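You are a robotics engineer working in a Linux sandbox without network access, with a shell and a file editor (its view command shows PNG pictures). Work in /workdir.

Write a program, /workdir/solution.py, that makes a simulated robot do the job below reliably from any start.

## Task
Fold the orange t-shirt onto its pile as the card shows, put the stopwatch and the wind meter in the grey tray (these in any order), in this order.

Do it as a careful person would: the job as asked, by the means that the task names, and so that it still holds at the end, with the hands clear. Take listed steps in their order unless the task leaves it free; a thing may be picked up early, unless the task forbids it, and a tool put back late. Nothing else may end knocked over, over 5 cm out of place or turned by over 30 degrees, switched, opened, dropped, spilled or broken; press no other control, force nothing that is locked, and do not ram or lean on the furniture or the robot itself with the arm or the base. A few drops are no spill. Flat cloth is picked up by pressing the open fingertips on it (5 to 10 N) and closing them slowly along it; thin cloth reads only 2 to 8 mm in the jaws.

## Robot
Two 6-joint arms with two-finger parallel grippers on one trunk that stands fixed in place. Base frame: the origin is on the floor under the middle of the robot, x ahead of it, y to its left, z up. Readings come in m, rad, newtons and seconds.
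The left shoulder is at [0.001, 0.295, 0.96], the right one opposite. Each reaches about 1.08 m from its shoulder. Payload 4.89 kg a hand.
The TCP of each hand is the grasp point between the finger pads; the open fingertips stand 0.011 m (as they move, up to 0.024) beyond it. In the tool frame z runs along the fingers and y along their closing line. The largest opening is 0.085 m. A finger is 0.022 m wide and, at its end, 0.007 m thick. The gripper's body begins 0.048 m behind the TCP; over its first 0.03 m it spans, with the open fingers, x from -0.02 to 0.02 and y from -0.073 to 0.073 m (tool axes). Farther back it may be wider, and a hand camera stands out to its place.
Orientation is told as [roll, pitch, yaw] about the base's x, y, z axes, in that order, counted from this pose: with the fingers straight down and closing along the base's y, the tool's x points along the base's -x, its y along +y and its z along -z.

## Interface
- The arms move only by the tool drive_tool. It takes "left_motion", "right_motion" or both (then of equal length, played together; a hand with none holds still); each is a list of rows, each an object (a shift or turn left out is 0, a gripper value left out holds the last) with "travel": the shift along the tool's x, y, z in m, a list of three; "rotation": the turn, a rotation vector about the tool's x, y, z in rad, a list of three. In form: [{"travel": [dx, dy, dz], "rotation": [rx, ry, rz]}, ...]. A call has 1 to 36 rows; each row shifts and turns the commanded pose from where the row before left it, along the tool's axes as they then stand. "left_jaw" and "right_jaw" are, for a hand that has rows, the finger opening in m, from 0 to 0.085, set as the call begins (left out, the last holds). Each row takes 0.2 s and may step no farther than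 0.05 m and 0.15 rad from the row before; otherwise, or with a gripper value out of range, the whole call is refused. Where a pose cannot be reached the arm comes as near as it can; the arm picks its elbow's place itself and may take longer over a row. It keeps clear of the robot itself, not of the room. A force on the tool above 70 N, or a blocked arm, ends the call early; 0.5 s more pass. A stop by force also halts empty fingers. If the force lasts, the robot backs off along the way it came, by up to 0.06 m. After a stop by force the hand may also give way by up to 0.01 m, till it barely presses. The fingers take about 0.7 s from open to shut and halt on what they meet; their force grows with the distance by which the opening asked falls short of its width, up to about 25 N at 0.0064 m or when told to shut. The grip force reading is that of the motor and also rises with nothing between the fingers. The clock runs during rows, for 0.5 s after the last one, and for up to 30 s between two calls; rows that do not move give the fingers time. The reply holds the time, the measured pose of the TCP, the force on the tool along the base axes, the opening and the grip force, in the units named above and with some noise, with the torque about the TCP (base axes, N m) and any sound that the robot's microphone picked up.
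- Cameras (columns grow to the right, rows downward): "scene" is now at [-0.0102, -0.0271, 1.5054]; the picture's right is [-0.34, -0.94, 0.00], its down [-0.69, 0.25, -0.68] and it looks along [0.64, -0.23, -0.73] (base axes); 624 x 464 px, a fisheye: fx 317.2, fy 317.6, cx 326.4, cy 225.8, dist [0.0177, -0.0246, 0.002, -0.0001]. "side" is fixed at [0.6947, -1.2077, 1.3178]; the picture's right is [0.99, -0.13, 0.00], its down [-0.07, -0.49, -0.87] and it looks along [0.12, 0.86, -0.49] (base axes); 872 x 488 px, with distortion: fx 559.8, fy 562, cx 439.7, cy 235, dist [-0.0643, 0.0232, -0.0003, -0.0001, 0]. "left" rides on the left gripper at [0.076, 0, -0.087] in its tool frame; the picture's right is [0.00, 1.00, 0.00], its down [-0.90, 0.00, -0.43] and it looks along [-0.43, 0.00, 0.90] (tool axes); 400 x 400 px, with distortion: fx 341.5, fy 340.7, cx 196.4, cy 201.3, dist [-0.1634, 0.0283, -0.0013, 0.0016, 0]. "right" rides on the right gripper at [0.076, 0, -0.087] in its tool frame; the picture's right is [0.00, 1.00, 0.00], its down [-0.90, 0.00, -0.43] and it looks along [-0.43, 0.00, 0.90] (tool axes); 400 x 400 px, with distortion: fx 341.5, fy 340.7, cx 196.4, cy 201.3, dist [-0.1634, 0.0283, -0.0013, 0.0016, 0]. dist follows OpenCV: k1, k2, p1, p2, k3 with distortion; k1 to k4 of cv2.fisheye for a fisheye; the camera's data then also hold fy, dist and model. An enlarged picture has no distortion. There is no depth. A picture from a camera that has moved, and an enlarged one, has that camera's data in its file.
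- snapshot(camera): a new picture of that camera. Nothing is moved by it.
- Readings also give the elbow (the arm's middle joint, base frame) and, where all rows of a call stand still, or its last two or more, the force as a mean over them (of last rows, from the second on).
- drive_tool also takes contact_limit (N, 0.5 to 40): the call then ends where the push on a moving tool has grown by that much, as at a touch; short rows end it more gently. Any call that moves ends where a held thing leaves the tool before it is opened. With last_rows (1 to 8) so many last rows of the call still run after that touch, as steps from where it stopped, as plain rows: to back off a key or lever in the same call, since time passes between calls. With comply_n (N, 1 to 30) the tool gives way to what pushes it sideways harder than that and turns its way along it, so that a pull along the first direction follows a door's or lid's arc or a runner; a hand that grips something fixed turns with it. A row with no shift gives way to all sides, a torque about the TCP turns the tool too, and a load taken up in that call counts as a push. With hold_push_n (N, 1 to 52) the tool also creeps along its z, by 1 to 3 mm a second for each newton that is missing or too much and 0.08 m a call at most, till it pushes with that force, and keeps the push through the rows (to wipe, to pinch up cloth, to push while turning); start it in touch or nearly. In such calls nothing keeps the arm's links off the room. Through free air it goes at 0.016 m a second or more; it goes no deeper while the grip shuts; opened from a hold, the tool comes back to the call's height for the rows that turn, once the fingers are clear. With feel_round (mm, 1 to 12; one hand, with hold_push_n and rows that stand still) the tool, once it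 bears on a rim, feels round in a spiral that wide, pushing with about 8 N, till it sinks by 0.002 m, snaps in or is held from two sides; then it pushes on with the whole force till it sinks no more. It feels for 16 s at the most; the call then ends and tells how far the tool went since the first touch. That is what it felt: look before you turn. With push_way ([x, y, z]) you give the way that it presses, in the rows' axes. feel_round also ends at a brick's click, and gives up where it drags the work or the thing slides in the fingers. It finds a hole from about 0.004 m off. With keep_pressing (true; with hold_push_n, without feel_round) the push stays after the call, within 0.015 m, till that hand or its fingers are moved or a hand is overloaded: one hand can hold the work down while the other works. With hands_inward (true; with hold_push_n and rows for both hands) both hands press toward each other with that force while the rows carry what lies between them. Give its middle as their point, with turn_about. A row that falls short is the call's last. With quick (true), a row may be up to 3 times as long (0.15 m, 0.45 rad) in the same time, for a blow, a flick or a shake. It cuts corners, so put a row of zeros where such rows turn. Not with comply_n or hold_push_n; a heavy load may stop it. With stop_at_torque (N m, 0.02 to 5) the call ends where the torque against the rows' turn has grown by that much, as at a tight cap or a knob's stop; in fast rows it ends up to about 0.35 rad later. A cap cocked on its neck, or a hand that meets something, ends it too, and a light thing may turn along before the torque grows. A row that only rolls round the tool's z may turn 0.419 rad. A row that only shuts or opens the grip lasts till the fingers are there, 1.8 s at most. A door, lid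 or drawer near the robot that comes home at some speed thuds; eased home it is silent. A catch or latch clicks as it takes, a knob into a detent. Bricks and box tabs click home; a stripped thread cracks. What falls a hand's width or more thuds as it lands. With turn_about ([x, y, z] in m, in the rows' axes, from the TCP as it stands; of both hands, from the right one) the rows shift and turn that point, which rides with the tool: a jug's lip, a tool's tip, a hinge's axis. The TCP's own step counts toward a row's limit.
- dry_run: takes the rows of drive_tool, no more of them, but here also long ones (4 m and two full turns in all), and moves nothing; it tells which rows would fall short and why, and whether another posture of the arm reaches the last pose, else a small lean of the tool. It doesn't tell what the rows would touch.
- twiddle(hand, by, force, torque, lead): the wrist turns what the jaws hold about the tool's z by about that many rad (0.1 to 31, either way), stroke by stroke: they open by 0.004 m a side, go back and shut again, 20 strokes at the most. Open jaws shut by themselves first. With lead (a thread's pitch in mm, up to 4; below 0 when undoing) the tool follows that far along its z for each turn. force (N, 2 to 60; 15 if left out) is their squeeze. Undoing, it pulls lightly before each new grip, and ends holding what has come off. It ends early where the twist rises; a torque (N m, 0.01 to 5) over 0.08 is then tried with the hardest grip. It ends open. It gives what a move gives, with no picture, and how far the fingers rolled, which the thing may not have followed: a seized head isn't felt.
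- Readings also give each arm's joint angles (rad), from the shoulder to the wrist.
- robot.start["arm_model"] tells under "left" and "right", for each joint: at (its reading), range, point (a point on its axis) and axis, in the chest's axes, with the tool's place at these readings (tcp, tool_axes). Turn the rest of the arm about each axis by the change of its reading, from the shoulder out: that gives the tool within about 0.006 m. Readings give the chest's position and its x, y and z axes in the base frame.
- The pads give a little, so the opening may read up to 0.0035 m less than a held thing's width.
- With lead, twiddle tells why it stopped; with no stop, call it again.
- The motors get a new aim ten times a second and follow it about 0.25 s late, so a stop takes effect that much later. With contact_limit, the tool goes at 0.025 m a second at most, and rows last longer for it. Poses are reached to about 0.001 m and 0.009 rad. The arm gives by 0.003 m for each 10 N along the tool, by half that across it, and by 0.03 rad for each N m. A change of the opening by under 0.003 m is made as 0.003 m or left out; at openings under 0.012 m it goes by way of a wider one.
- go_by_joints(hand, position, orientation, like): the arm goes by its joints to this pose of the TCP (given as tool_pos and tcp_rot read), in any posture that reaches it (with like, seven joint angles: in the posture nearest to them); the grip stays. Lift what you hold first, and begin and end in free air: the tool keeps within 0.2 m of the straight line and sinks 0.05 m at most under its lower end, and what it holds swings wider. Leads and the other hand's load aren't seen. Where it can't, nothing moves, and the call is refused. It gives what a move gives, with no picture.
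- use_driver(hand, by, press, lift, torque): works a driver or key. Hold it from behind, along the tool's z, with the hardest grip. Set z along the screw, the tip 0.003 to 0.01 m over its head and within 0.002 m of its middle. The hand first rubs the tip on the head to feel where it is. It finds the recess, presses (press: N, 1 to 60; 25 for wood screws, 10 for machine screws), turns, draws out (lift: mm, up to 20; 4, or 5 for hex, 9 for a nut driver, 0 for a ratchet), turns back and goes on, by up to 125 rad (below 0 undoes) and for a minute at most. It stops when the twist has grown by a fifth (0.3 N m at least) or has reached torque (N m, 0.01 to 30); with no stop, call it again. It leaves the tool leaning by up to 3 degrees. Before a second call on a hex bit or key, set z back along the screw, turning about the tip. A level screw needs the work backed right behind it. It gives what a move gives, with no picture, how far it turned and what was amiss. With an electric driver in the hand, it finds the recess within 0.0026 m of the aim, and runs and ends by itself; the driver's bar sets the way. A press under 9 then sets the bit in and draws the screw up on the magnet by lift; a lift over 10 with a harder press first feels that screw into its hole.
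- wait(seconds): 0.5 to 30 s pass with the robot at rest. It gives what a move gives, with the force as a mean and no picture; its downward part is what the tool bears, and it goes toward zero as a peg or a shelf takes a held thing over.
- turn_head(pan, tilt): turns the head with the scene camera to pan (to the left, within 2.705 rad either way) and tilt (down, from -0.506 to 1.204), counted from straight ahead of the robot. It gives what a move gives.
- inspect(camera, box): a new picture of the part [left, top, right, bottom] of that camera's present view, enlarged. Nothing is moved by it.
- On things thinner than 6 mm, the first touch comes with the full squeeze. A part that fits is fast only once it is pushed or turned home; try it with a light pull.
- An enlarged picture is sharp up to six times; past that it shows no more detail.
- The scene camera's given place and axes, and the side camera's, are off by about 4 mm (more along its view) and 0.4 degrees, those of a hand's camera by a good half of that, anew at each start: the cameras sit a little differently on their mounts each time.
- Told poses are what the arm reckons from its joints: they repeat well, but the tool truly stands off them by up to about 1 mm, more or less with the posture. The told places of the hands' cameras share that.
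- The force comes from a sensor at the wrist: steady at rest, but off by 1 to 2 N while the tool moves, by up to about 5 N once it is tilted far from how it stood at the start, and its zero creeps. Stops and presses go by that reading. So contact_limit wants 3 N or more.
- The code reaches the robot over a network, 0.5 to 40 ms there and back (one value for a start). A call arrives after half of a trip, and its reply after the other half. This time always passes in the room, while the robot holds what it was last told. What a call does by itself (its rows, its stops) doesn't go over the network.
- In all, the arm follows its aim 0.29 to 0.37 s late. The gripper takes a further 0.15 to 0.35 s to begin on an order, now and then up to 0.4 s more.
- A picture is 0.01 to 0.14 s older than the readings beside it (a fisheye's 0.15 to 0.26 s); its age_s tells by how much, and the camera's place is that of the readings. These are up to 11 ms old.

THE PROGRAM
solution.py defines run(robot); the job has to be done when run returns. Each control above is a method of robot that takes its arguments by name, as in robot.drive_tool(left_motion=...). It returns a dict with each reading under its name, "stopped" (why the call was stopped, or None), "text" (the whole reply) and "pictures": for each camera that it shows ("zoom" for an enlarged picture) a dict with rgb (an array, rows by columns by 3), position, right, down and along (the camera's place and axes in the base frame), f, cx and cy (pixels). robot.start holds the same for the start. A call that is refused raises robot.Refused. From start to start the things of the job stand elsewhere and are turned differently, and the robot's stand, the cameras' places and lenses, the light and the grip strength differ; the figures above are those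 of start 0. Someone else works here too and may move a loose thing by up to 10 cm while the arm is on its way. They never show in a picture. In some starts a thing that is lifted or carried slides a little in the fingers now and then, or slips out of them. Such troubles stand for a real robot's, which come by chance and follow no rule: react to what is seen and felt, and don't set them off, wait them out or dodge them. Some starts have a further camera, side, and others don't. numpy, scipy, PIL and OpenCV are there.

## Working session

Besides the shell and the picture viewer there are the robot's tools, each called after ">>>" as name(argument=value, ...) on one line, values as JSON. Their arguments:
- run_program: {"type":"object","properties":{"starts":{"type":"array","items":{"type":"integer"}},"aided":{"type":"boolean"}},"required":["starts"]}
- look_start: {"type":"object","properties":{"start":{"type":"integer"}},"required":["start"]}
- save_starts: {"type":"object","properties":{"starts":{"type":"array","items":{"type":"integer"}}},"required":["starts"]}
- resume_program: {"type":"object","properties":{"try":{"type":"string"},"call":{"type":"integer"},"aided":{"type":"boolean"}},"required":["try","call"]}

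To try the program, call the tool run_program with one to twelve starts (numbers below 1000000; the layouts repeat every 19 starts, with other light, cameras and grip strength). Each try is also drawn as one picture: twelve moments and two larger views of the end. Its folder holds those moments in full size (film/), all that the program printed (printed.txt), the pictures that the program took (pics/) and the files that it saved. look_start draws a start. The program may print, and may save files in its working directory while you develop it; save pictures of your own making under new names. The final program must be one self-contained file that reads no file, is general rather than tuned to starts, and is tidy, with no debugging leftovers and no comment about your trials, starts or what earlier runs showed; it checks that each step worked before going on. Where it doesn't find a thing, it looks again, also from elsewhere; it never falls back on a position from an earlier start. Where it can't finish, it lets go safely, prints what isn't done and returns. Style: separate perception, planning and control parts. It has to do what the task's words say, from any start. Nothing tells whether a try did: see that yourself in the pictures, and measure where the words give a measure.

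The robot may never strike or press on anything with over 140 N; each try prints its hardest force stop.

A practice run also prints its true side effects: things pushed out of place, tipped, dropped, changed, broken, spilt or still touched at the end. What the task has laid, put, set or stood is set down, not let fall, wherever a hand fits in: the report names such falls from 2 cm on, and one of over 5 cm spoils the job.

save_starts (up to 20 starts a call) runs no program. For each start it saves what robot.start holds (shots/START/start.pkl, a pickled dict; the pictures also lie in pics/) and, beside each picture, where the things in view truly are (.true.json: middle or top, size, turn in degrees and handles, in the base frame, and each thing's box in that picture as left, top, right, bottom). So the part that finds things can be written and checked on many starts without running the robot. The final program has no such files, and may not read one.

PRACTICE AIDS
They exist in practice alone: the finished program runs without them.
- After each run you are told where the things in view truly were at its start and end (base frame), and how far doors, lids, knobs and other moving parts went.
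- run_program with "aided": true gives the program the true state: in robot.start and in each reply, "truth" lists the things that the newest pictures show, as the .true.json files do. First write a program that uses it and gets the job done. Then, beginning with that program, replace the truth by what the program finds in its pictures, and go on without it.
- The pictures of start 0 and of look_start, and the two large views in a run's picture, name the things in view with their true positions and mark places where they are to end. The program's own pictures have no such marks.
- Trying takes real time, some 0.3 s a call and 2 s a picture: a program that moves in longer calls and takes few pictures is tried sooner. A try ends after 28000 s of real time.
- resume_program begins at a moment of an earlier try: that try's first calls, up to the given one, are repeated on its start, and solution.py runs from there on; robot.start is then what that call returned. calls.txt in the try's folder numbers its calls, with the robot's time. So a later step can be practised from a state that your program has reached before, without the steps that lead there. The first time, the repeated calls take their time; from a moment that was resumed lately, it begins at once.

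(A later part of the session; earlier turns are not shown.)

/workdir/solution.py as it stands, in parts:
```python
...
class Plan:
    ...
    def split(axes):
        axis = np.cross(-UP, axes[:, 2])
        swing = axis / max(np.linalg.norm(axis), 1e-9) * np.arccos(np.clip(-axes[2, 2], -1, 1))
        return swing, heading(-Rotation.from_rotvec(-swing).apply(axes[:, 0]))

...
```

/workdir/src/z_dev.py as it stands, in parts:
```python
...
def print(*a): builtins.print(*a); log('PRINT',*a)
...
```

```bash
cd /workdir && for r in runs/040_start{127,146,163,184,201} runs/039_start{127,146,184}; do echo == $r; grep "FOLD \|FOUND pile\|TRUE\|PUSH" $r/log.txt | sed -n '3,$p' | sed 's/ m_[0-9]*//; s/FOUND pile/P/; s/slack.*//' | cut -c1-120; done
```

```text
== runs/040_start127
P [0.97, 0.399, 1] err [ 1. -1.] -0 top [0.97, 0.4, 1] low [0.979, 0.405, -1]
P [0.69, 0.249, 87] err [ 1. -1.] -1 top [0.69, 0.251, 87] low [0.69, 0.26, 85]
FOLD  [0.69, 0.25, 87] L 0.229 W 0.203 out 0.003
FOLD  [0.693, 0.24, 88] L 0.253 W 0.200 out 0.008
TRUE  top 0.043 [-23.  -5.] [[59, 22, 5], [49, -67, 10], [45, 41, 16], [27, -6, 6], [107, -5, 2]]
PUSH  wall 0.0 off 0.085 to [0.781, 0.432, 40] 
P [0.778, 0.434, 50] err [5. 2.] -1 top [0.773, 0.436, 51] low [0.769, 0.443, 50]
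TRUE  top 0.042 [-8. -5.] [[76, 19, 5], [64, -69, 9], [63, 39, 16], [42, -8, 6], [124, -9, -1]]
PUSH  wall -1.6 off 0.085 to [0.872, 0.245, 2] 
P [0.866, 0.236, 2] err [11. -3.] -1 top [0.86, 0.246, 3] low [0.869, 0.251, 2]
TRUE  top 0.041 [ -6. -14.] [[78, 8, 5], [64, -80, 9], [65, 28, 16], [42, -18, 6], [125, -21, -1]]
PUSH  wall 1.6 off 0.007 to [0.864, 0.392, -1] 
P [0.859, 0.383, 1] err [4. 1.] -2 top [0.856, 0.385, 3] low [0.863, 0.389, 2]
TRUE  top 0.041 [-6. -0.] [[78, 20, 5], [64, -69, 7], [66, 40, 16], [43, -6, 6], [124, -9, -3]]
PUSH  wall 0.0 off 0.000 to [0.97, 0.399, 1] 
P [0.969, 0.4, 1] err [5. 4.] -3 top [0.963, 0.4, 4] low [0.971, 0.405, 3]
TRUE  top 0.041 [-2. -1.] [[82, 20, 5], [68, -68, 7], [70, 40, 16], [47, -5, 6], [126, -10, -6]]
P [0.969, 0.4, 2] err [5. 4.] -3 top [0.963, 0.4, 4] low [0.971, 0.405, 3]
TRUE  top 0.041 [-2. -1.] [[82, 20, 5], [68, -68, 7], [70, 40, 16], [47, -5, 6], [126, -10, -6]]
P [0.967, 0.399, 2] err [4. 2.] -3 top [0.963, 0.4, 4] low [0.971, 0.405, 3]
TRUE  top 0.034 [-2. -1.] [[82, 20, 5], [69, -69, 6], [70, 41, 16], [46, -6, 6], [126, -8, -7]]
== runs/040_start146
P [0.97, 0.407, 1] err [-0. -1.] -0 top [0.972, 0.408, 1] low [0.981, 0.413, -1]
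P [0.698, 0.248, 88] err [ 1. -1.] -0 top [0.698, 0.25, 88] low [0.697, 0.259, 86]
FOLD  [0.698, 0.249, 88] L 0.227 W 0.201 out 0.003
FOLD  [0.697, 0.24, 93] L 0.250 W 0.212 out 0.009
TRUE  top 0.038 [-20.  -1.] [[61, 25, 7], [63, -32, 10], [42, 42, 22], [56, -18, 7], [105, 2, 2]]
PUSH  wall 0.0 off 0.085 to [0.781, 0.429, 43] 
P [0.769, 0.443, 65] err [0. 5.] 3 top [0.766, 0.44, 62] low [0.761, 0.446, 60]
TRUE  top 0.038 [-1. -2.] [[80, 20, 7], [82, -37, 10], [63, 37, 22], [74, -23, 6], [125, -6, -5]]
PUSH  wall -1.6 off 0.085 to [0.919, 0.216, 2] 
P [0.913, 0.203, 3] err [15. -6.] 1 top [0.907, 0.218, 2] low [0.914, 0.222, 0]
TRUE  top 0.037 [  0. -16.] [[81, 4, 7], [81, -54, 9], [65, 21, 22], [73, -40, 6], [126, -23, -4]]
PUSH  wall 1.6 off 0.007 to [0.91, 0.401, -1] 
P [0.904, 0.389, 6] err [9. 0.] 3 top [0.898, 0.395, 3] low [0.907, 0.399, 2]
TRUE  top 0.039 [ 2. -5.] [[82, 15, 7], [83, -43, 9], [66, 33, 22], [75, -29, 6], [125, -12, -6]]
PUSH  wall 0.0 off 0.028 to [0.97, 0.407, 1] 
P [0.974, 0.408, 3] err [8. 1.] 2 top [0.967, 0.413, 1] low [0.973, 0.415, -1]
TRUE  top 0.039 [ 3. -4.] [[86, 15, 7], [85, -43, 9], [69, 32, 22], [77, -30, 6], [126, -13, -9]]
P [0.974, 0.408, 3] err [8. 1.] 2 top [0.967, 0.413, 1] low [0.973, 0.415, -1]
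TRUE  top 0.039 [ 3. -4.] [[86, 15, 7], [85, -43, 9], [69, 32, 22], [77, -30, 6], [126, -13, -9]]
P [0.975, 0.408, 3] err [9. 1.] 2 top [0.967, 0.413, 1] low [0.973, 0.415, -1]
TRUE  top 0.033 [ 4. -4.] [[87, 15, 5], [86, -44, 8], [70, 33, 20], [78, -29, 6], [127, -14, -9]]
== runs/040_start163
P [0.966, 0.404, 1] err [-0. -1.] 0 top [0.967, 0.404, 1] low [0.976, 0.409, -1]
P [0.695, 0.22, 87] err [ 0. -1.] -0 top [0.695, 0.221, 87] low [0.695, 0.23, 85]
FOLD  [0.695, 0.22, 86] L 0.226 W 0.199 out 0.003
FOLD  [0.691, 0.207, 94] L 0.256 W 0.204 out 0.016
TRUE  top 0.041 [-26.   5.] [[74, 56, 5], [59, -64, 10], [25, 71, 25], [46, -34, 7], [98, 33, 2]]
PUSH  wall 0.0 off 0.085 to [0.794, 0.409, 38] 
P [0.784, 0.419, 54] err [-4.  3.] 3 top [0.785, 0.414, 51] low [0.782, 0.421, 50]
TRUE  top 0.041 [-8.  4.] [[95, 49, 5], [75, -69, 9], [47, 67, 24], [62, -39, 7], [118, 26, 0]]
PUSH  wall -1.6 off 0.085 to [0.89, 0.221, 3] 
P [0.884, 0.217, 3] err [ 7. -1.] 1 top [0.88, 0.223, 2] low [0.887, 0.227, 0]
TRUE  top 0.041 [-7. -7.] [[97, 36, 5], [74, -84, 8], [50, 55, 24], [61, -52, 7], [120, 11, 0]]
PUSH  wall 1.6 off 0.003 to [0.878, 0.403, 1] 
P [0.873, 0.399, 8] err [1. 5.] 3 top [0.869, 0.397, 5] low [0.877, 0.402, 4]
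TRUE  top 0.041 [-7.  5.] [[97, 46, 5], [75, -73, 8], [50, 66, 24], [62, -42, 7], [120, 21, -2]]
PUSH  wall 0.0 off 0.030 to [0.966, 0.404, 1] 
P [0.967, 0.423, 11] err [2. 7.] 3 top [0.961, 0.419, 8] low [0.969, 0.426, 6]
TRUE  top 0.041 [-2.  5.] [[101, 46, 5], [79, -72, 8], [56, 66, 24], [66, -41, 7], [123, 21, -4]]
PUSH  wall 1.6 off 0.085 to [0.965, 0.433, 8] 
P [0.964, 0.432, 10] err [1. 8.] 3 top [0.958, 0.426, 7] low [0.967, 0.433, 5]
TRUE  top 0.041 [-2.  5.] [[102, 47, 5], [80, -72, 8], [56, 67, 24], [67, -40, 7], [123, 23, -4]]
PUSH  wall 1.6 off 0.085 to [0.963, 0.441, 7] 
P [0.962, 0.439, 9] err [1. 8.] 3 top [0.956, 0.434, 6] low [0.964, 0.44, 4]
TRUE  top 0.041 [-2.  6.] [[102, 48, 5], [79, -71, 8], [55, 67, 24], [66, -40, 7], [123, 23, -4]]
PUSH  wall -1.6 off 0.085 to [0.965, 0.411, 3] 
P [0.962, 0.439, 9] err [1. 8.] 3 top [0.956, 0.434, 6] low [0.964, 0.44, 4]
TRUE  top 0.041 [-2.  6.] [[102, 48, 5], [79, -71, 8], [55, 67, 24], [66, -40, 7], [123, 23, -4]]
P [0.96, 0.439, 8] err [-1.  6.] 2 top [0.956, 0.434, 6] low [0.964, 0.44, 4]
TRUE  top 0.031 [-3.  7.] [[102, 48, 5], [82, -73, 5], [55, 69, 20], [67, -40, 7], [123, 23, -4]]
== runs/040_start184
P [0.967, 0.404, 1] err [-0. -1.] -0 top [0.968, 0.404, 1] low [0.977, 0.409, -1]
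P [0.692, 0.252, 86] err [-0. -2.] -1 top [0.694, 0.254, 87] low [0.693, 0.263, 84]
FOLD  [0.692, 0.253, 86] L 0.227 W 0.202 out 0.003
FOLD  [0.691, 0.241, 84] L 0.252 W 0.196 out 0.010
TRUE  top 0.038 [-22.  -0.] [[56, 13, 8], [69, -40, 7], [61, 44, 22], [41, -42, 24], [103, 0, 2]]
PUSH  wall 0.0 off 0.085 to [0.782, 0.432, 41] 
P [0.77, 0.439, 52] err [0. 0.] -5 top [0.769, 0.439, 56] low [0.766, 0.446, 55]
TRUE  top 0.039 [-4. -1.] [[73, 9, 8], [83, -44, 6], [79, 40, 21], [56, -46, 23], [121, -5, 0]]
PUSH  wall -1.6 off 0.085 to [0.869, 0.246, 2] 
P [0.859, 0.239, 0] err [ 7. -5.] -7 top [0.857, 0.247, 6] low [0.867, 0.255, 4]
TRUE  top 0.039 [ -6. -11.] [[72, -5, 7], [81, -57, 6], [79, 26, 21], [54, -59, 22], [120, -20, 1]]
PUSH  wall 1.6 off 0.000 to [0.86, 0.397, 0] 
P [0.863, 0.387, -1] err [ 1. -2.] -6 top [0.864, 0.39, 4] low [0.871, 0.394, 2]
TRUE  top 0.038 [-5. -2.] [[73, 5, 7], [81, -47, 5], [80, 35, 21], [55, -49, 22], [120, -11, -1]]
PUSH  wall 0.0 off -0.008 to [0.967, 0.402, 1] 
P [0.964, 0.394, -2] err [3. 1.] -5 top [0.96, 0.395, 2] low [0.968, 0.399, 1]
TRUE  top 0.039 [-0. -1.] [[77, 6, 7], [86, -45, 5], [85, 37, 21], [60, -48, 22], [124, -9, -3]]
P [0.964, 0.393, -2] err [4. 1.] -5 top [0.96, 0.395, 2] low [0.968, 0.399, 1]
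TRUE  top 0.039 [-0. -1.] [[77, 6, 7], [86, -45, 5], [85, 37, 21], [60, -48, 22], [124, -9, -3]]
P [0.963, 0.394, -2] err [3. 1.] -5 top [0.96, 0.395, 2] low [0.968, 0.399, 1]
TRUE  top 0.033 [-1. -1.] [[77, 6, 6], [87, -43, 2], [85, 38, 20], [61, -47, 17], [126, -7, -5]]
== runs/040_start201
P [0.969, 0.407, 1] err [-0. -2.] -0 top [0.971, 0.408, 1] low [0.979, 0.413, -1]
P [0.693, 0.221, 86] err [ 1. -2.] -1 top [0.694, 0.223, 87] low [0.694, 0.232, 84]
FOLD  [0.693, 0.22, 86] L 0.226 W 0.200 out 0.003
FOLD  [0.692, 0.208, 88] L 0.254 W 0.202 out 0.011
TRUE  top 0.038 [-23.  -1.] [[70, 35, 4], [61, -28, 14], [37, 43, 15], [55, -28, 21], [104, -17, 2]]
PUSH  wall 0.0 off 0.081 to [0.794, 0.413, 39] 
P [0.783, 0.421, 52] err [ 2. -0.] -0 top [0.782, 0.422, 52] low [0.778, 0.429, 52]
TRUE  top 0.037 [-5. -2.] [[88, 33, 4], [78, -31, 13], [56, 41, 15], [72, -31, 20], [122, -20, 0]]
PUSH  wall -1.6 off 0.085 to [0.882, 0.227, 2] 
P [0.873, 0.218, 1] err [ 7. -7.] -2 top [0.873, 0.228, 3] low [0.88, 0.234, 1]
TRUE  top 0.037 [ -6. -13.] [[89, 17, 4], [76, -47, 13], [57, 26, 15], [70, -48, 20], [121, -38, 1]]
PUSH  wall 1.6 off 0.007 to [0.874, 0.394, -2] 
P [0.871, 0.387, 0] err [ 2. -0.] -3 top [0.87, 0.389, 3] low [0.877, 0.393, 2]
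TRUE  top 0.037 [-4. -1.] [[91, 29, 4], [78, -34, 12], [59, 39, 15], [71, -34, 20], [123, -26, -1]]
PUSH  wall 0.0 off -0.003 to [0.969, 0.404, 1] 
P [0.965, 0.4, 1] err [ 4. -0.] -2 top [0.962, 0.403, 3] low [0.971, 0.407, 2]
TRUE  top 0.037 [ 1. -1.] [[95, 30, 4], [83, -33, 12], [64, 40, 15], [76, -34, 20], [125, -24, -4]]
P [0.965, 0.401, 1] err [3. 0.] -2 top [0.962, 0.403, 3] low [0.971, 0.407, 2]
TRUE  top 0.037 [ 1. -1.] [[95, 30, 4], [83, -33, 12], [64, 40, 15], [76, -34, 20], [125, -24, -4]]
P [0.964, 0.4, 1] err [ 3. -1.] -2 top [0.962, 0.403, 3] low [0.971, 0.407, 2]
TRUE  top 0.033 [ 1. -1.] [[94, 31, 4], [85, -33, 11], [64, 40, 15], [78, -32, 18], [125, -22, -6]]
== runs/039_start127
P [0.97, 0.399, 0] err [ 0. -1.] -1 top [0.971, 0.4, 1] low [0.98, 0.405, -1]
P [0.702, 0.229, 85] err [ 1. -1.] -1 top [0.702, 0.23, 86] low [0.702, 0.24, 84]
FOLD  [0.702, 0.23, 85] L 0.229 W 0.202 out 0.003
FOLD  [0.694, 0.217, 90] L 0.252 W 0.211 out 0.005
TRUE  top 0.045 [-23.   7.] [[66, 45, 10], [59, -21, 15], [24, 66, 37], [31, -8, 19], [98, 18, 2]]
PUSH  wall 0.0 off 0.085 to [0.793, 0.406, 40] 
P [0.779, 0.417, 55] err [-7.  1.] 1 top [0.783, 0.41, 54] low [0.78, 0.419, 53]
TRUE  top 0.045 [-5.  8.] [[84, 42, 10], [75, -24, 13], [46, 65, 35], [48, -10, 18], [120, 13, 0]]
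PUSH  wall -1.6 off 0.085 to [0.889, 0.211, 2] 
P [0.882, 0.207, 1] err [ 6. -0.] -1 top [0.878, 0.212, 2] low [0.886, 0.217, 0]
TRUE  top 0.045 [-4. -4.] [[86, 27, 11], [75, -41, 12], [48, 51, 35], [47, -24, 18], [119, -3, 1]]
PUSH  wall 1.6 off 0.003 to [0.881, 0.397, 0] 
P [0.879, 0.402, 2] err [-4. 11.] -1 top [0.874, 0.391, 3] low [0.883, 0.396, 2]
TRUE  top 0.045 [-1. 14.] [[89, 44, 11], [77, -23, 12], [52, 69, 35], [51, -5, 18], [122, 13, -2]]
PUSH  wall 0.0 off 0.007 to [0.97, 0.399, 0] 
P [0.971, 0.41, 3] err [-3. 14.] -2 top [0.964, 0.399, 5] low [0.973, 0.404, 4]
TRUE  top 0.045 [ 3. 15.] [[93, 44, 11], [83, -23, 12], [56, 68, 35], [54, -5, 18], [124, 14, -7]]
P [0.972, 0.41, 4] err [-3. 14.] -1 top [0.964, 0.399, 5] low [0.973, 0.404, 4]
TRUE  top 0.045 [ 3. 15.] [[93, 44, 11], [83, -23, 12], [56, 68, 35], [54, -5, 18], [124, 14, -7]]
P [0.971, 0.409, 5] err [-2. 13.] 0 top [0.964, 0.399, 5] low [0.973, 0.404, 4]
TRUE  top 0.037 [ 4. 15.] [[94, 45, 12], [86, -20, 10], [57, 71, 26], [56, -8, 14], [126, 17, -9]]
== runs/039_start146
P [0.972, 0.407, 0] err [ 0. -0.] -1 top [0.972, 0.408, 1] low [0.982, 0.413, -1]
P [0.715, 0.254, 87] err [-1. -2.] -1 top [0.716, 0.255, 88] low [0.715, 0.265, 85]
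FOLD  [0.715, 0.254, 86] L 0.226 W 0.199 out 0.005
FOLD  [0.712, 0.243, 83] L 0.247 W 0.208 out 0.012
TRUE  top 0.038 [-22.   3.] [[56, 54, 10], [45, -60, 16], [30, 59, 31], [36, 30, 15], [101, -13, 2]]
PUSH  wall 0.0 off 0.085 to [0.791, 0.424, 45] 
P [0.773, 0.43, 61] err [-1. -2.] -1 top [0.775, 0.431, 62] low [0.77, 0.439, 60]
TRUE  top 0.038 [-10.   1.] [[70, 52, 10], [58, -63, 15], [43, 57, 30], [49, 28, 15], [118, -16, 2]]
PUSH  wall -1.6 off 0.085 to [0.907, 0.21, 1] 
P [0.895, 0.199, -1] err [ 9. -8.] -3 top [0.894, 0.211, 2] low [0.902, 0.214, -1]
TRUE  top 0.038 [ -9. -11.] [[73, 36, 9], [56, -79, 15], [47, 42, 30], [52, 12, 15], [118, -35, 2]]
PUSH  wall 1.6 off 0.000 to [0.898, 0.403, -1] 
P [0.894, 0.401, -1] err [-4.  2.] -5 top [0.895, 0.397, 4] low [0.904, 0.4, 2]
TRUE  top 0.038 [-8.  8.] [[75, 54, 9], [56, -61, 15], [50, 60, 30], [54, 30, 15], [119, -18, 1]]
PUSH  wall 0.0 off -0.007 to [0.972, 0.407, 0] 
P None 
TRUE  top 0.038 [-7.  7.] [[76, 55, 9], [58, -60, 15], [51, 60, 30], [55, 30, 15], [120, -16, 1]]
P [0.919, 0.403, 0] err [-4.  4.] -3 top [0.919, 0.397, 3] low [0.928, 0.4, 1]
TRUE  top 0.038 [-7.  7.] [[76, 55, 9], [58, -60, 15], [51, 60, 30], [55, 30, 15], [120, -16, 1]]
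PUSH  wall 0.0 off -0.002 to [0.972, 0.407, 0] 
P [0.966, 0.41, -1] err [-3.  5.] -6 top [0.965, 0.404, 5] low [0.975, 0.409, 3]
TRUE  top 0.038 [-4.  7.] [[79, 54, 9], [59, -61, 15], [53, 60, 30], [57, 30, 15], [122, -18, 0]]
P [0.966, 0.41, -1] err [-3.  5.] -5 top [0.965, 0.404, 5] low [0.975, 0.409, 3]
TRUE  top 0.038 [-4.  7.] [[79, 54, 9], [59, -61, 15], [53, 60, 30], [57, 30, 15], [122, -18, 0]]
P [0.966, 0.41, -1] err [-3.  5.] -6 top [0.965, 0.404, 5] low [0.975, 0.409, 3]
TRUE  top 0.032 [-4.  7.] [[84, 52, 9], [63, -61, 12], [53, 60, 22], [63, 31, 10], [123, -16, 0]]
== runs/039_start184
P [0.966, 0.404, 0] err [-1. -1.] -1 top [0.968, 0.404, 1] low [0.977, 0.409, -1]
P [0.706, 0.229, 85] err [-0. -2.] -2 top [0.708, 0.23, 87] low [0.707, 0.239, 84]
FOLD  [0.706, 0.229, 85] L 0.227 W 0.200 out 0.005
FOLD  [0.706, 0.223, 94] L 0.259 W 0.198 out 0.010
TRUE  top 0.040 [-20.   3.] [[62, 22, 6], [51, -50, 10], [31, 65, 27], [33, -29, 11], [108, 2, 2]]
PUSH  wall 0.0 off 0.085 to [0.799, 0.407, 40] 
P [0.778, 0.425, 66] err [-2.  5.] 3 top [0.776, 0.421, 63] low [0.772, 0.429, 61]
TRUE  top 0.040 [-2.  1.] [[79, 17, 6], [68, -55, 9], [49, 62, 28], [50, -32, 10], [125, -3, -5]]
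PUSH  wall -1.6 off 0.085 to [0.934, 0.194, 2] 
P [0.927, 0.182, 3] err [13. -5.] 1 top [0.921, 0.195, 2] low [0.929, 0.198, 0]
TRUE  top 0.039 [ -2. -15.] [[81, -3, 6], [66, -75, 9], [53, 43, 28], [48, -51, 10], [126, -23, -5]]
PUSH  wall 1.6 off 0.007 to [0.921, 0.402, 0] 
P [0.914, 0.392, 5] err [7. 2.] 1 top [0.907, 0.395, 4] low [0.918, 0.399, 2]
TRUE  top 0.039 [ 1. -2.] [[82, 11, 6], [68, -61, 9], [56, 56, 28], [50, -38, 10], [126, -11, -7]]
PUSH  wall 0.0 off 0.034 to [0.966, 0.404, 0] 
P [0.969, 0.403, 0] err [8. 2.] -1 top [0.962, 0.407, 1] low [0.969, 0.408, -2]
TRUE  top 0.039 [ 3. -1.] [[84, 11, 6], [70, -61, 9], [58, 56, 28], [52, -37, 10], [127, -11, -9]]
P [0.969, 0.403, 0] err [7. 2.] -1 top [0.962, 0.407, 1] low [0.969, 0.408, -2]
TRUE  top 0.039 [ 3. -1.] [[84, 11, 6], [70, -61, 9], [58, 56, 28], [52, -37, 10], [127, -11, -9]]
P [0.969, 0.404, 2] err [7. 2.] 0 top [0.962, 0.407, 1] low [0.969, 0.408, -2]
TRUE  top 0.034 [ 2. -1.] [[89, 12, 6], [73, -60, 8], [57, 58, 17], [58, -36, 10], [128, -9, -10]]
```

```bash
cd /workdir && python3 - <<'E'
import glob,re,numpy as np,ast
for D in (True,False):
    rows=[]
    for r in sorted(glob.glob('runs/03[6-9]_*')+glob.glob('runs/040_*')):
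        n=int(r.split('start')[1])
        if (n%19 in(8,11,13))!=D: continue
        try: T=[l for l in open(r+'/log.txt') if l.startswith('TRUE')]
        except: continue
        if len(T)<3: continue
        s=open(r+'/solution.py').read()
        def parse(l):
            m=re.match(r'TRUE\s+top (\S+) \[(.*?)\] (.*)',l); c=[float(x) for x in m[2].split()]; k=ast.literal_eval(m[3]); return c+k[4][:2]+[k[0][1],k[1][1]]
        a,b=parse(T[0]),parse(T[-1]); rows.append(a[:4]+b[:4])
        print(r[5:],re.search(r'LAY_DRIFT = (\S+)',s)[1] if 'LAY_DRIFT' in s else None,'twist' in s.split('def fetch_pile')[1][:1200],a,b)
    rows=np.array(rows); print('D' if D else 'N',len(rows),rows.mean(0).round(1),rows.std(0).round(1))
E
```

```text
036_start122 None True [-23.0, 6.0, 109, 13, 63, -46] [0.0, 8.0, 128, 6, 59, -51]
036_start125 None True [-25.0, 7.0, 106, 18, 51, -38] [-3.0, 7.0, 127, 8, 44, -47]
036_start144 None True [-23.0, 7.0, 106, 17, 51, -36] [0.0, 16.0, 128, 15, 52, -33]
036_start160 None True [-18.0, 2.0, 110, 8, 38, -47] [2.0, -1.0, 128, -4, 27, -57]
036_start163 None True [-24.0, 7.0, 106, 11, 39, -38] [-2.0, 11.0, 128, 2, 36, -40]
037_start163 None True [-8.0, 6.0, 124, 5, 35, -42] [-6.0, 4.0, 126, -4, 28, -47]
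038_start127 None True [-22.0, 2.0, 103, 16, 62, -37] [-0.0, 6.0, 126, 10, 58, -38]
038_start146 None True [-23.0, 5.0, 102, 23, 63, -33] [1.0, 5.0, 126, 12, 53, -41]
038_start163 None True [-23.0, 1.0, 103, 9, 37, -43] [1.0, 1.0, 125, 1, 30, -48]
038_start179 None True [-25.0, 1.0, 101, 4, 57, -44] [-2.0, 1.0, 125, -5, 52, -50]
038_start184 None True [-21.0, -1.0, 105, 7, 55, -68] [-1.0, -6.0, 126, -7, 43, -79]
038_start201 None True [-21.0, -8.0, 111, -12, 23, -86] [-3.0, -9.0, 128, -18, 19, -98]
039_start127 0.003 True [-23.0, 7.0, 98, 18, 45, -21] [4.0, 15.0, 126, 17, 45, -20]
039_start146 0.003 True [-22.0, 3.0, 101, -13, 54, -60] [-4.0, 7.0, 123, -16, 52, -61]
039_start163 0.003 True [-19.0, 5.0, 109, 15, 53, -42] [5.0, 9.0, 129, 7, 48, -49]
039_start184 0.003 True [-20.0, 3.0, 108, 2, 22, -50] [2.0, -1.0, 128, -9, 12, -60]
039_start201 0.003 True [-23.0, 2.0, 110, -3, 41, -41] [1.0, 3.0, 128, -12, 35, -49]
040_start127 0.003 True [-23.0, -5.0, 107, -5, 22, -67] [-2.0, -1.0, 126, -8, 20, -69]
040_start146 0.003 True [-20.0, -1.0, 105, 2, 25, -32] [4.0, -4.0, 127, -14, 15, -44]
040_start163 0.003 True [-26.0, 5.0, 98, 33, 56, -64] [-3.0, 7.0, 123, 23, 48, -73]
040_start184 0.003 True [-22.0, -0.0, 103, 0, 13, -40] [-1.0, -1.0, 126, -7, 6, -43]
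040_start201 0.003 True [-23.0, -1.0, 104, -17, 35, -28] [1.0, -1.0, 125, -22, 31, -33]
D 22 [-21.7   2.4 105.9   6.9  -0.3   3.5 126.5  -1.1] [ 3.5  3.9  5.4 12.   2.7  6.2  1.6 11.9]
036_start119 None True [-18.0, 7.0, 114, 6, 44, -1] [-8.0, 8.0, 124, 6, 44, -1]
038_start207 None True [-19.0, 9.0, 109, 5, 70, -19] [-11.0, 10.0, 119, 5, 70, -19]
038_start209 None True [-14.0, 2.0, 120, -14, 32, -37] [-0.0, -1.0, 129, -18, 30, -40]
038_start213 None True [-13.0, -3.0, 114, 0, 47, -29] [-3.0, -4.0, 124, 0, 45, -29]
038_start218 None True [-15.0, 5.0, 115, -2, 53, -14] [-3.0, 4.0, 127, -6, 52, -16]
038_start224 None True [-12.0, -1.0, 115, -7, 79, -30] [-1.0, -1.0, 126, -6, 78, -29]
038_start29 None True [-12.0, 1.0, 117, -11, 20, -10] [-1.0, 0.0, 127, -13, 18, -12]
039_start207 0.003 True [-13.0, 2.0, 114, 4, 52, -27] [-4.0, 2.0, 124, 8, 56, -26]
039_start209 0.003 True [-15.0, 1.0, 114, -2, 48, -25] [-0.0, -1.0, 126, -5, 45, -28]
039_start218 0.003 True [-11.0, 1.0, 119, -13, 78, -27] [0.0, 1.0, 126, -12, 77, -27]
039_start224 0.003 True [-15.0, 5.0, 116, -8, 82, -34] [-3.0, 4.0, 127, -10, 80, -35]
039_start29 0.003 True [-14.0, 0.0, 116, -5, 48, -27] [-3.0, 0.0, 125, -4, 47, -26]
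040_start207 0.003 True [-14.0, 0.0, 109, -2, 36, -8] [-5.0, 1.0, 122, 1, 39, -6]
040_start209 0.003 True [-17.0, 5.0, 115, 10, 51, -21] [-4.0, 5.0, 126, 11, 51, -21]
040_start218 0.003 True [-17.0, 4.0, 111, 12, 41, -8] [-7.0, 5.0, 120, 11, 40, -11]
040_start224 0.003 True [-12.0, 7.0, 114, 14, 47, -14] [1.0, 7.0, 126, 17, 49, -11]
040_start29 0.003 True [-14.0, -1.0, 114, -4, 28, -23] [-4.0, 0.0, 123, -4, 26, -24]
N 17 [-14.4   2.6 114.5  -1.   -3.3   2.4 124.8  -1.1] [2.2 3.2 2.8 8.2 3.1 3.6 2.5 9.4]
```

>>> run_program(starts=[320,321,322,323,324,325,326,327,328,329])

```text
start 320: the program ran to its end; ended at 478 s after 178 calls; force stops 0; side effects: none; picture: runs/043_start320/film.png
truly, at the start (base frame, m): orange t-shirt middle [0.869, -0.23, 0.742], its own corners (two of the hem, then the upper outer ends) [[0.609, -0.047, 0.742], [0.609, -0.412, 0.743], [0.996, -0.504, 0.743], [0.996, 0.045, 0.743]], the middle of its top edge [1.093, -0.23, 0.742], 100% lying open; stopwatch middle [0.864, -0.522, 0.749], turned -111.0 degrees; grey tray top [0.734, 0.089, 0.744], turned -94.0 degrees; wind meter middle [0.757, -0.481, 0.749], turned 70.0 degrees; open day tray middle [0.734, 0.089, 0.752], turned -94.0 degrees
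truly, at the end (base frame, m): orange t-shirt middle [0.953, 0.185, 0.794], its own corners (two of the hem, then the upper outer ends) [[1.049, 0.22, 0.786], [1.027, 0.165, 0.787], [1.003, 0.256, 0.804], [1.003, 0.155, 0.795]], the middle of its top edge [1.079, 0.195, 0.778], 27% lying open; stopwatch middle [0.734, 0.062, 0.753], turned 176.0 degrees; grey tray top [0.736, 0.089, 0.744], turned -94.0 degrees; wind meter middle [0.736, 0.118, 0.753], turned 86.0 degrees; spare receiver pack middle [0.19, -0.67, 0.74], turned 5.0 degrees
truly, parts that move: blue tool box lid turns from 0 (shut) to 100 (open) degrees: -0 at the start, -0 to -0 on the way, -0 at the end

start 321: the program ran to its end; ended at 494 s after 190 calls; force stops 0; side effects: none; picture: runs/043_start321/film.png
truly, at the start (base frame, m): orange t-shirt middle [0.869, -0.33, 0.742], its own corners (two of the hem, then the upper outer ends) [[0.609, -0.147, 0.742], [0.61, -0.512, 0.743], [0.996, -0.604, 0.743], [0.996, -0.055, 0.743]], the middle of its top edge [1.093, -0.33, 0.742], 100% lying open; stopwatch middle [0.831, -0.614, 0.749], turned -75.0 degrees; grey tray top [0.708, 0.016, 0.744], turned -85.0 degrees; wind meter middle [0.847, -0.721, 0.749], turned 128.0 degrees; open day tray middle [0.708, 0.016, 0.752], turned -85.0 degrees
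truly, at the end (base frame, m): orange t-shirt middle [0.952, 0.087, 0.795], its own corners (two of the hem, then the upper outer ends) [[1.025, 0.127, 0.786], [1.034, 0.088, 0.785], [1.003, 0.099, 0.791], [1.021, 0.036, 0.81]], the middle of its top edge [1.073, 0.092, 0.783], 26% lying open; stopwatch middle [0.712, -0.013, 0.753], turned 7.0 degrees; grey tray top [0.71, 0.018, 0.744], turned -85.0 degrees; wind meter middle [0.705, 0.045, 0.753], turned 95.0 degrees; spare receiver pack middle [0.19, -0.77, 0.74], turned 5.0 degrees; spare servo pack middle [0.06, -0.77, 0.74], turned -6.0 degrees
truly, parts that move: blue tool box lid turns from 0 (shut) to 100 (open) degrees: -0 at the start, -0 to -0 on the way, -0 at the end

start 322: the program ran to its end; ended at 498 s after 193 calls; force stops 0; side effects: none; picture: runs/043_start322/film.png
truly, at the start (base frame, m): orange t-shirt middle [0.869, -0.28, 0.742], its own corners (two of the hem, then the upper outer ends) [[0.609, -0.097, 0.742], [0.61, -0.462, 0.743], [0.996, -0.554, 0.743], [0.996, -0.005, 0.743]], the middle of its top edge [1.093, -0.28, 0.742], 100% lying open; stopwatch middle [0.882, -0.568, 0.749], turned -103.0 degrees; grey tray top [0.717, 0.076, 0.744], turned -84.0 degrees; wind meter middle [0.776, -0.712, 0.749], turned -32.0 degrees; open day tray middle [0.717, 0.076, 0.752], turned -84.0 degrees
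truly, at the end (base frame, m): orange t-shirt middle [0.954, 0.135, 0.795], its own corners (two of the hem, then the upper outer ends) [[1.041, 0.185, 0.783], [1.019, 0.122, 0.794], [1.01, 0.199, 0.808], [1.013, 0.134, 0.792]], the middle of its top edge [1.079, 0.143, 0.778], 26% lying open; stopwatch middle [0.721, 0.048, 0.753], turned -176.0 degrees; grey tray top [0.717, 0.076, 0.744], turned -84.0 degrees; wind meter middle [0.714, 0.103, 0.753], turned -84.0 degrees; spare receiver pack middle [0.19, -0.72, 0.74], turned 5.0 degrees
truly, parts that move: blue tool box lid turns from 0 (shut) to 100 (open) degrees: -0 at the start, -0 to -0 on the way, -0 at the end; blue tool box latch turns from 0 (shut) to 80 (open) degrees: -0 at the start, -0 to -0 on the way, -0 at the end

start 323: the program ran to its end; ended at 492 s after 188 calls; force stops 0; side effects: none; picture: runs/043_start323/film.png
truly, at the start (base frame, m): orange t-shirt middle [0.869, -0.23, 0.742], its own corners (two of the hem, then the upper outer ends) [[0.609, -0.047, 0.742], [0.609, -0.412, 0.743], [0.996, -0.504, 0.743], [0.996, 0.045, 0.743]], the middle of its top edge [1.093, -0.23, 0.742], 100% lying open; stopwatch middle [0.806, -0.457, 0.749], turned -58.0 degrees; grey tray top [0.738, 0.119, 0.744], turned -106.0 degrees; wind meter middle [0.794, -0.681, 0.749], turned 108.0 degrees; open day tray middle [0.738, 0.119, 0.752], turned -106.0 degrees; folded orange t-shirt middle [0.97, 0.178, 0.771], turned -89.0 degrees; folded orange t-shirt middle [0.978, 0.182, 0.75], turned -91.0 degrees
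truly, at the end (base frame, m): orange t-shirt middle [0.957, 0.189, 0.794], its own corners (two of the hem, then the upper outer ends) [[1.054, 0.229, 0.786], [1.036, 0.169, 0.795], [1.003, 0.261, 0.805], [1.03, 0.174, 0.793]], the middle of its top edge [1.08, 0.208, 0.777], 26% lying open; stopwatch middle [0.734, 0.092, 0.753], turned -14.0 degrees; grey tray top [0.741, 0.119, 0.744], turned -105.0 degrees; wind meter middle [0.747, 0.147, 0.753], turned 75.0 degrees; spare receiver pack middle [0.19, -0.67, 0.74], turned 5.0 degrees
truly, parts that move: blue tool box lid turns from 0 (shut) to 100 (open) degrees: -0 at the start, -0 to -0 on the way, -0 at the end; blue tool box latch turns from 0 (shut) to 80 (open) degrees: -0 at the start, -0 to -0 on the way, -0 at the end

start 324: the program ran to its end; ended at 520 s after 202 calls; force stops 0; side effects: none; picture: runs/043_start324/film.png
truly, at the start (base frame, m): orange t-shirt middle [0.869, -0.23, 0.742], its own corners (two of the hem, then the upper outer ends) [[0.609, -0.047, 0.742], [0.609, -0.412, 0.743], [0.996, -0.504, 0.743], [0.996, 0.045, 0.743]], the middle of its top edge [1.093, -0.23, 0.742], 100% lying open; stopwatch middle [0.835, -0.533, 0.749], turned -12.0 degrees; grey tray top [0.694, 0.09, 0.744], turned -89.0 degrees; wind meter middle [0.733, -0.642, 0.749], turned -81.0 degrees; open day tray middle [0.694, 0.09, 0.752], turned -89.0 degrees
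truly, at the end (base frame, m): orange t-shirt middle [0.949, 0.191, 0.794], its own corners (two of the hem, then the upper outer ends) [[1.043, 0.253, 0.786], [1.021, 0.165, 0.786], [1.014, 0.251, 0.798], [1.002, 0.195, 0.786]], the middle of its top edge [1.078, 0.209, 0.778], 28% lying open; stopwatch middle [0.696, 0.062, 0.753], turned 0.0 degrees; grey tray top [0.696, 0.091, 0.744], turned -89.0 degrees; wind meter middle [0.695, 0.12, 0.753], turned -89.0 degrees; spare receiver pack middle [0.19, -0.67, 0.74], turned 5.0 degrees
truly, parts that move: blue tool box lid turns from 0 (shut) to 100 (open) degrees: -0 at the start, -0 to -0 on the way, -0 at the end; blue tool box latch turns from 0 (shut) to 80 (open) degrees: -0 at the start, -0 to -0 on the way, -0 at the end

start 325: the program ran to its end; ended at 483 s after 180 calls; force stops 0; side effects: none; picture: runs/043_start325/film.png
truly, at the start (base frame, m): orange t-shirt middle [0.869, -0.23, 0.742], its own corners (two of the hem, then the upper outer ends) [[0.609, -0.047, 0.742], [0.609, -0.412, 0.743], [0.996, -0.504, 0.743], [0.996, 0.045, 0.743]], the middle of its top edge [1.093, -0.23, 0.742], 100% lying open; stopwatch middle [0.724, -0.572, 0.749], turned -121.0 degrees; grey tray top [0.717, 0.093, 0.744], turned -94.0 degrees; wind meter middle [0.878, -0.605, 0.749], turned 12.0 degrees; open day tray middle [0.717, 0.093, 0.752], turned -94.0 degrees; folded orange t-shirt middle [0.97, 0.178, 0.771], turned -89.0 degrees; folded orange t-shirt middle [0.978, 0.182, 0.75], turned -91.0 degrees
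truly, at the end (base frame, m): orange t-shirt middle [0.954, 0.188, 0.794], its own corners (two of the hem, then the upper outer ends) [[1.052, 0.253, 0.786], [1.039, 0.163, 0.785], [1.012, 0.249, 0.802], [1.02, 0.153, 0.799]], the middle of its top edge [1.08, 0.196, 0.779], 27% lying open; stopwatch middle [0.72, 0.065, 0.753], turned 177.0 degrees; grey tray top [0.722, 0.093, 0.744], turned -94.0 degrees; wind meter middle [0.726, 0.122, 0.753], turned 86.0 degrees; spare receiver pack middle [0.19, -0.67, 0.74], turned 5.0 degrees
truly, parts that move: blue tool box lid turns from 0 (shut) to 100 (open) degrees: -0 at the start, -0 to -0 on the way, -0 at the end; blue tool box latch turns from 0 (shut) to 80 (open) degrees: -0 at the start, -0 to -0 on the way, -0 at the end

start 326: the program ran to its end; ended at 482 s after 181 calls; force stops 0; side effects: none; picture: runs/043_start326/film.png
truly, at the start (base frame, m): orange t-shirt middle [0.869, -0.23, 0.742], its own corners (two of the hem, then the upper outer ends) [[0.609, -0.048, 0.742], [0.609, -0.412, 0.743], [0.996, -0.504, 0.743], [0.996, 0.044, 0.743]], the middle of its top edge [1.093, -0.23, 0.742], 100% lying open; stopwatch middle [0.833, -0.493, 0.749], turned -64.0 degrees; grey tray top [0.709, 0.115, 0.744], turned -72.0 degrees; wind meter middle [0.894, -0.649, 0.749], turned 110.0 degrees; open day tray middle [0.709, 0.115, 0.752], turned -72.0 degrees
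truly, at the end (base frame, m): orange t-shirt middle [0.957, 0.191, 0.793], its own corners (two of the hem, then the upper outer ends) [[1.036, 0.228, 0.786], [1.047, 0.174, 0.786], [1.006, 0.256, 0.806], [1.028, 0.205, 0.786]], the middle of its top edge [1.082, 0.188, 0.772], 27% lying open; stopwatch middle [0.719, 0.089, 0.753], turned 14.0 degrees; grey tray top [0.711, 0.115, 0.744], turned -72.0 degrees; wind meter middle [0.703, 0.142, 0.753], turned 108.0 degrees; spare receiver pack middle [0.19, -0.67, 0.74], turned 5.0 degrees
truly, parts that move: blue tool box lid turns from 0 (shut) to 100 (open) degrees: -0 at the start, -0 to -0 on the way, -0 at the end

start 327: the program ran to its end; ended at 481 s after 183 calls; force stops 0; side effects: none; picture: runs/043_start327/film.png
truly, at the start (base frame, m): orange t-shirt middle [0.869, -0.28, 0.742], its own corners (two of the hem, then the upper outer ends) [[0.609, -0.097, 0.742], [0.61, -0.462, 0.743], [0.996, -0.554, 0.743], [0.996, -0.005, 0.743]], the middle of its top edge [1.093, -0.28, 0.742], 100% lying open; stopwatch middle [0.759, -0.508, 0.749], turned -118.0 degrees; grey tray top [0.698, 0.044, 0.744], turned -93.0 degrees; wind meter middle [0.833, -0.644, 0.749], turned 173.0 degrees; open day tray middle [0.698, 0.044, 0.752], turned -93.0 degrees; spare receiver pack middle [0.19, -0.72, 0.74], turned 5.0 degrees
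truly, at the end (base frame, m): orange t-shirt middle [0.951, 0.135, 0.795], its own corners (two of the hem, then the upper outer ends) [[1.043, 0.183, 0.783], [1.034, 0.099, 0.786], [1.016, 0.2, 0.811], [0.996, 0.131, 0.792]], the middle of its top edge [1.079, 0.15, 0.777], 27% lying open; stopwatch middle [0.697, 0.016, 0.753], turned 173.0 degrees; grey tray top [0.698, 0.043, 0.744], turned -93.0 degrees; wind meter middle [0.699, 0.072, 0.753], turned 87.0 degrees; spare receiver pack middle [0.19, -0.72, 0.74], turned 5.0 degrees
truly, parts that move: blue tool box lid turns from 0 (shut) to 100 (open) degrees: -0 at the start, -0 to -0 on the way, -0 at the end; blue tool box latch turns from 0 (shut) to 80 (open) degrees: -0 at the start, -0 to -0 on the way, -0 at the end

start 328: the program ran to its end; ended at 489 s after 179 calls; force stops 0; side effects: club tee on the floor; picture: runs/043_start328/film.png
truly, at the start (base frame, m): orange t-shirt middle [0.869, -0.23, 0.742], its own corners (two of the hem, then the upper outer ends) [[0.609, -0.047, 0.742], [0.609, -0.412, 0.743], [0.996, -0.504, 0.743], [0.996, 0.045, 0.743]], the middle of its top edge [1.093, -0.23, 0.742], 100% lying open; stopwatch middle [0.789, -0.478, 0.749], turned 99.0 degrees; grey tray top [0.712, 0.105, 0.744], turned -83.0 degrees; wind meter middle [0.916, -0.598, 0.749], turned 175.0 degrees; open day tray middle [0.712, 0.105, 0.752], turned -83.0 degrees; spare receiver pack middle [0.19, -0.67, 0.74], turned 5.0 degrees
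truly, at the end (base frame, m): orange t-shirt middle [0.54, 0.157, 0.025], its own corners (two of the hem, then the upper outer ends) [[0.62, 0.25, 0.002], [0.553, 0.141, 0.003], [0.567, 0.094, 0.006], [0.664, 0.239, 0.021]], the middle of its top edge [0.569, 0.034, 0.005], 25% lying open; stopwatch middle [0.715, 0.079, 0.753], turned 10.0 degrees; grey tray top [0.712, 0.105, 0.744], turned -83.0 degrees; wind meter middle [0.706, 0.133, 0.753], turned 97.0 degrees; spare receiver pack middle [0.19, -0.67, 0.74], turned 5.0 degrees
truly, parts that move: blue tool box lid turns from 0 (shut) to 100 (open) degrees: -0 at the start, -0 to -0 on the way, -0 at the end

start 329: the program ran to its end; ended at 479 s after 180 calls; force stops 0; side effects: none; picture: runs/043_start329/film.png
truly, at the start (base frame, m): orange t-shirt middle [0.869, -0.33, 0.742], its own corners (two of the hem, then the upper outer ends) [[0.609, -0.147, 0.742], [0.61, -0.512, 0.743], [0.996, -0.604, 0.743], [0.996, -0.055, 0.743]], the middle of its top edge [1.093, -0.33, 0.742], 100% lying open; stopwatch middle [0.822, -0.599, 0.749], turned -54.0 degrees; grey tray top [0.715, -0.002, 0.744], turned -88.0 degrees; wind meter middle [0.693, -0.597, 0.749], turned 92.0 degrees; open day tray middle [0.715, -0.002, 0.752], turned -88.0 degrees; spare receiver pack middle [0.19, -0.77, 0.74], turned 5.0 degrees
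truly, at the end (base frame, m): orange t-shirt middle [0.952, 0.082, 0.795], its own corners (two of the hem, then the upper outer ends) [[1.026, 0.13, 0.783], [1.041, 0.076, 0.785], [0.992, 0.095, 0.788], [1.032, 0.036, 0.807]], the middle of its top edge [1.079, 0.075, 0.779], 27% lying open; stopwatch middle [0.716, -0.028, 0.753], turned 1.0 degrees; grey tray top [0.715, -0.001, 0.744], turned -88.0 degrees; wind meter middle [0.712, 0.027, 0.753], turned 92.0 degrees; spare receiver pack middle [0.19, -0.77, 0.74], turned 5.0 degrees; spare servo pack middle [0.06, -0.77, 0.74], turned -6.0 degrees
truly, parts that move: blue tool box lid turns from 0 (shut) to 100 (open) degrees: -0 at the start, -0 to -0 on the way, -0 at the end; blue tool box latch turns from 0 (shut) to 80 (open) degrees: -0 at the start, -0 to -0 on the way, -0 at the end
```

```bash
cd /workdir && export OMP_NUM_THREADS=1; for r in runs/043_*; do echo "$r: $(cat $r/printed.txt | head -5)"; done; ls runs/043_start328/pics/*.png | xargs -n1 basename | tr '\n' ' '; echo; sed -n 55,135p runs/043_start328/calls.txt | cut -c1-200; ls runs/043_start328/film
```

```text
runs/043_start320: 
runs/043_start321: 
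runs/043_start322: 
runs/043_start323: 
runs/043_start324: 
runs/043_start325: 
runs/043_start326: 
runs/043_start327: 
runs/043_start328: 
runs/043_start329: 
000_left.png 000_right.png 000_scene.png 000_side.png 005_scene.png 007_scene.png 009_scene.png 012_right.png 014_right.png 017_right.png 020_left.png 023_left.png 031_left.png 034_left.png 037_right.png 040_right.png 043_left.png 059_left.png 062_right.png 083_right.png 085_left.png 093_left.png 096_left.png 108_left.png 116_left.png 118_left.png 133_left.png 135_left.png 165_left.png 168_right.png 170_right.png 173_right.png 180_right.png 188_right.png 190_right.png 192_right.png 194_right.png 201_right.png 209_left.png 211_left.png 213_left.png 
55 180.7 s drive_tool
56 184.5 s drive_tool
57 187.7 s drive_tool
58 191.1 s drive_tool
59 192.4 s drive_tool
60 194.4 s drive_tool
61 203.2 s drive_tool
62 206.3 s drive_tool
63 206.3 s snapshot
64 214.4 s drive_tool
65 214.4 s snapshot
66 220.4 s drive_tool
67 221.7 s drive_tool
68 224.1 s drive_tool
69 227.0 s drive_tool
70 228.1 s drive_tool
71 231.4 s drive_tool
72 231.4 s snapshot
73 234.9 s drive_tool
74 234.9 s snapshot
75 242.4 s drive_tool
76 243.3 s drive_tool
77 246.4 s drive_tool
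78 247.6 s drive_tool
79 253.2 s drive_tool
80 257.8 s drive_tool
81 259.1 s drive_tool
82 261.0 s drive_tool
83 269.7 s drive_tool
84 269.7 s snapshot
85 275.4 s drive_tool
86 279.9 s drive_tool
87 288.6 s drive_tool
88 290.1 s drive_tool
89 293.4 s drive_tool
90 293.4 s snapshot
91 297.5 s drive_tool
92 297.5 s snapshot
93 304.1 s drive_tool
94 305.9 s drive_tool
95 308.0 s drive_tool
96 309.7 s drive_tool
97 313.2 s drive_tool
98 316.1 s drive_tool
99 317.2 s drive_tool
100 318.5 s drive_tool
101 319.6 s drive_tool
102 320.9 s drive_tool
103 322.2 s drive_tool
104 325.5 s drive_tool
105 325.5 s snapshot
106 332.3 s drive_tool
107 332.3 s snapshot
108 336.2 s drive_tool
109 337.4 s drive_tool
110 339.5 s drive_tool
111 340.8 s drive_tool
112 342.1 s drive_tool
113 343.4 s drive_tool
114 345.6 s drive_tool
115 347.0 s drive_tool
116 348.1 s drive_tool
117 349.4 s drive_tool
118 351.7 s drive_tool
119 352.9 s drive_tool
120 354.2 s drive_tool
121 356.1 s drive_tool
122 358.2 s drive_tool
123 359.5 s drive_tool
124 360.8 s drive_tool
125 363.1 s drive_tool
126 365.2 s drive_tool
127 366.4 s drive_tool
128 367.7 s drive_tool
129 370.0 s drive_tool
130 372.1 s drive_tool
131 373.5 s drive_tool
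132 374.8 s drive_tool
133 378.1 s drive_tool
134 378.1 s snapshot
135 386.3 s drive_tool
00_0s.png
01_12s.png
02_35s.png
03_69s.png
04_109s.png
05_148s.png
06_184s.png
07_235s.png
08_275s.png
09_339s.png
10_400s.png
11_489s.png
```

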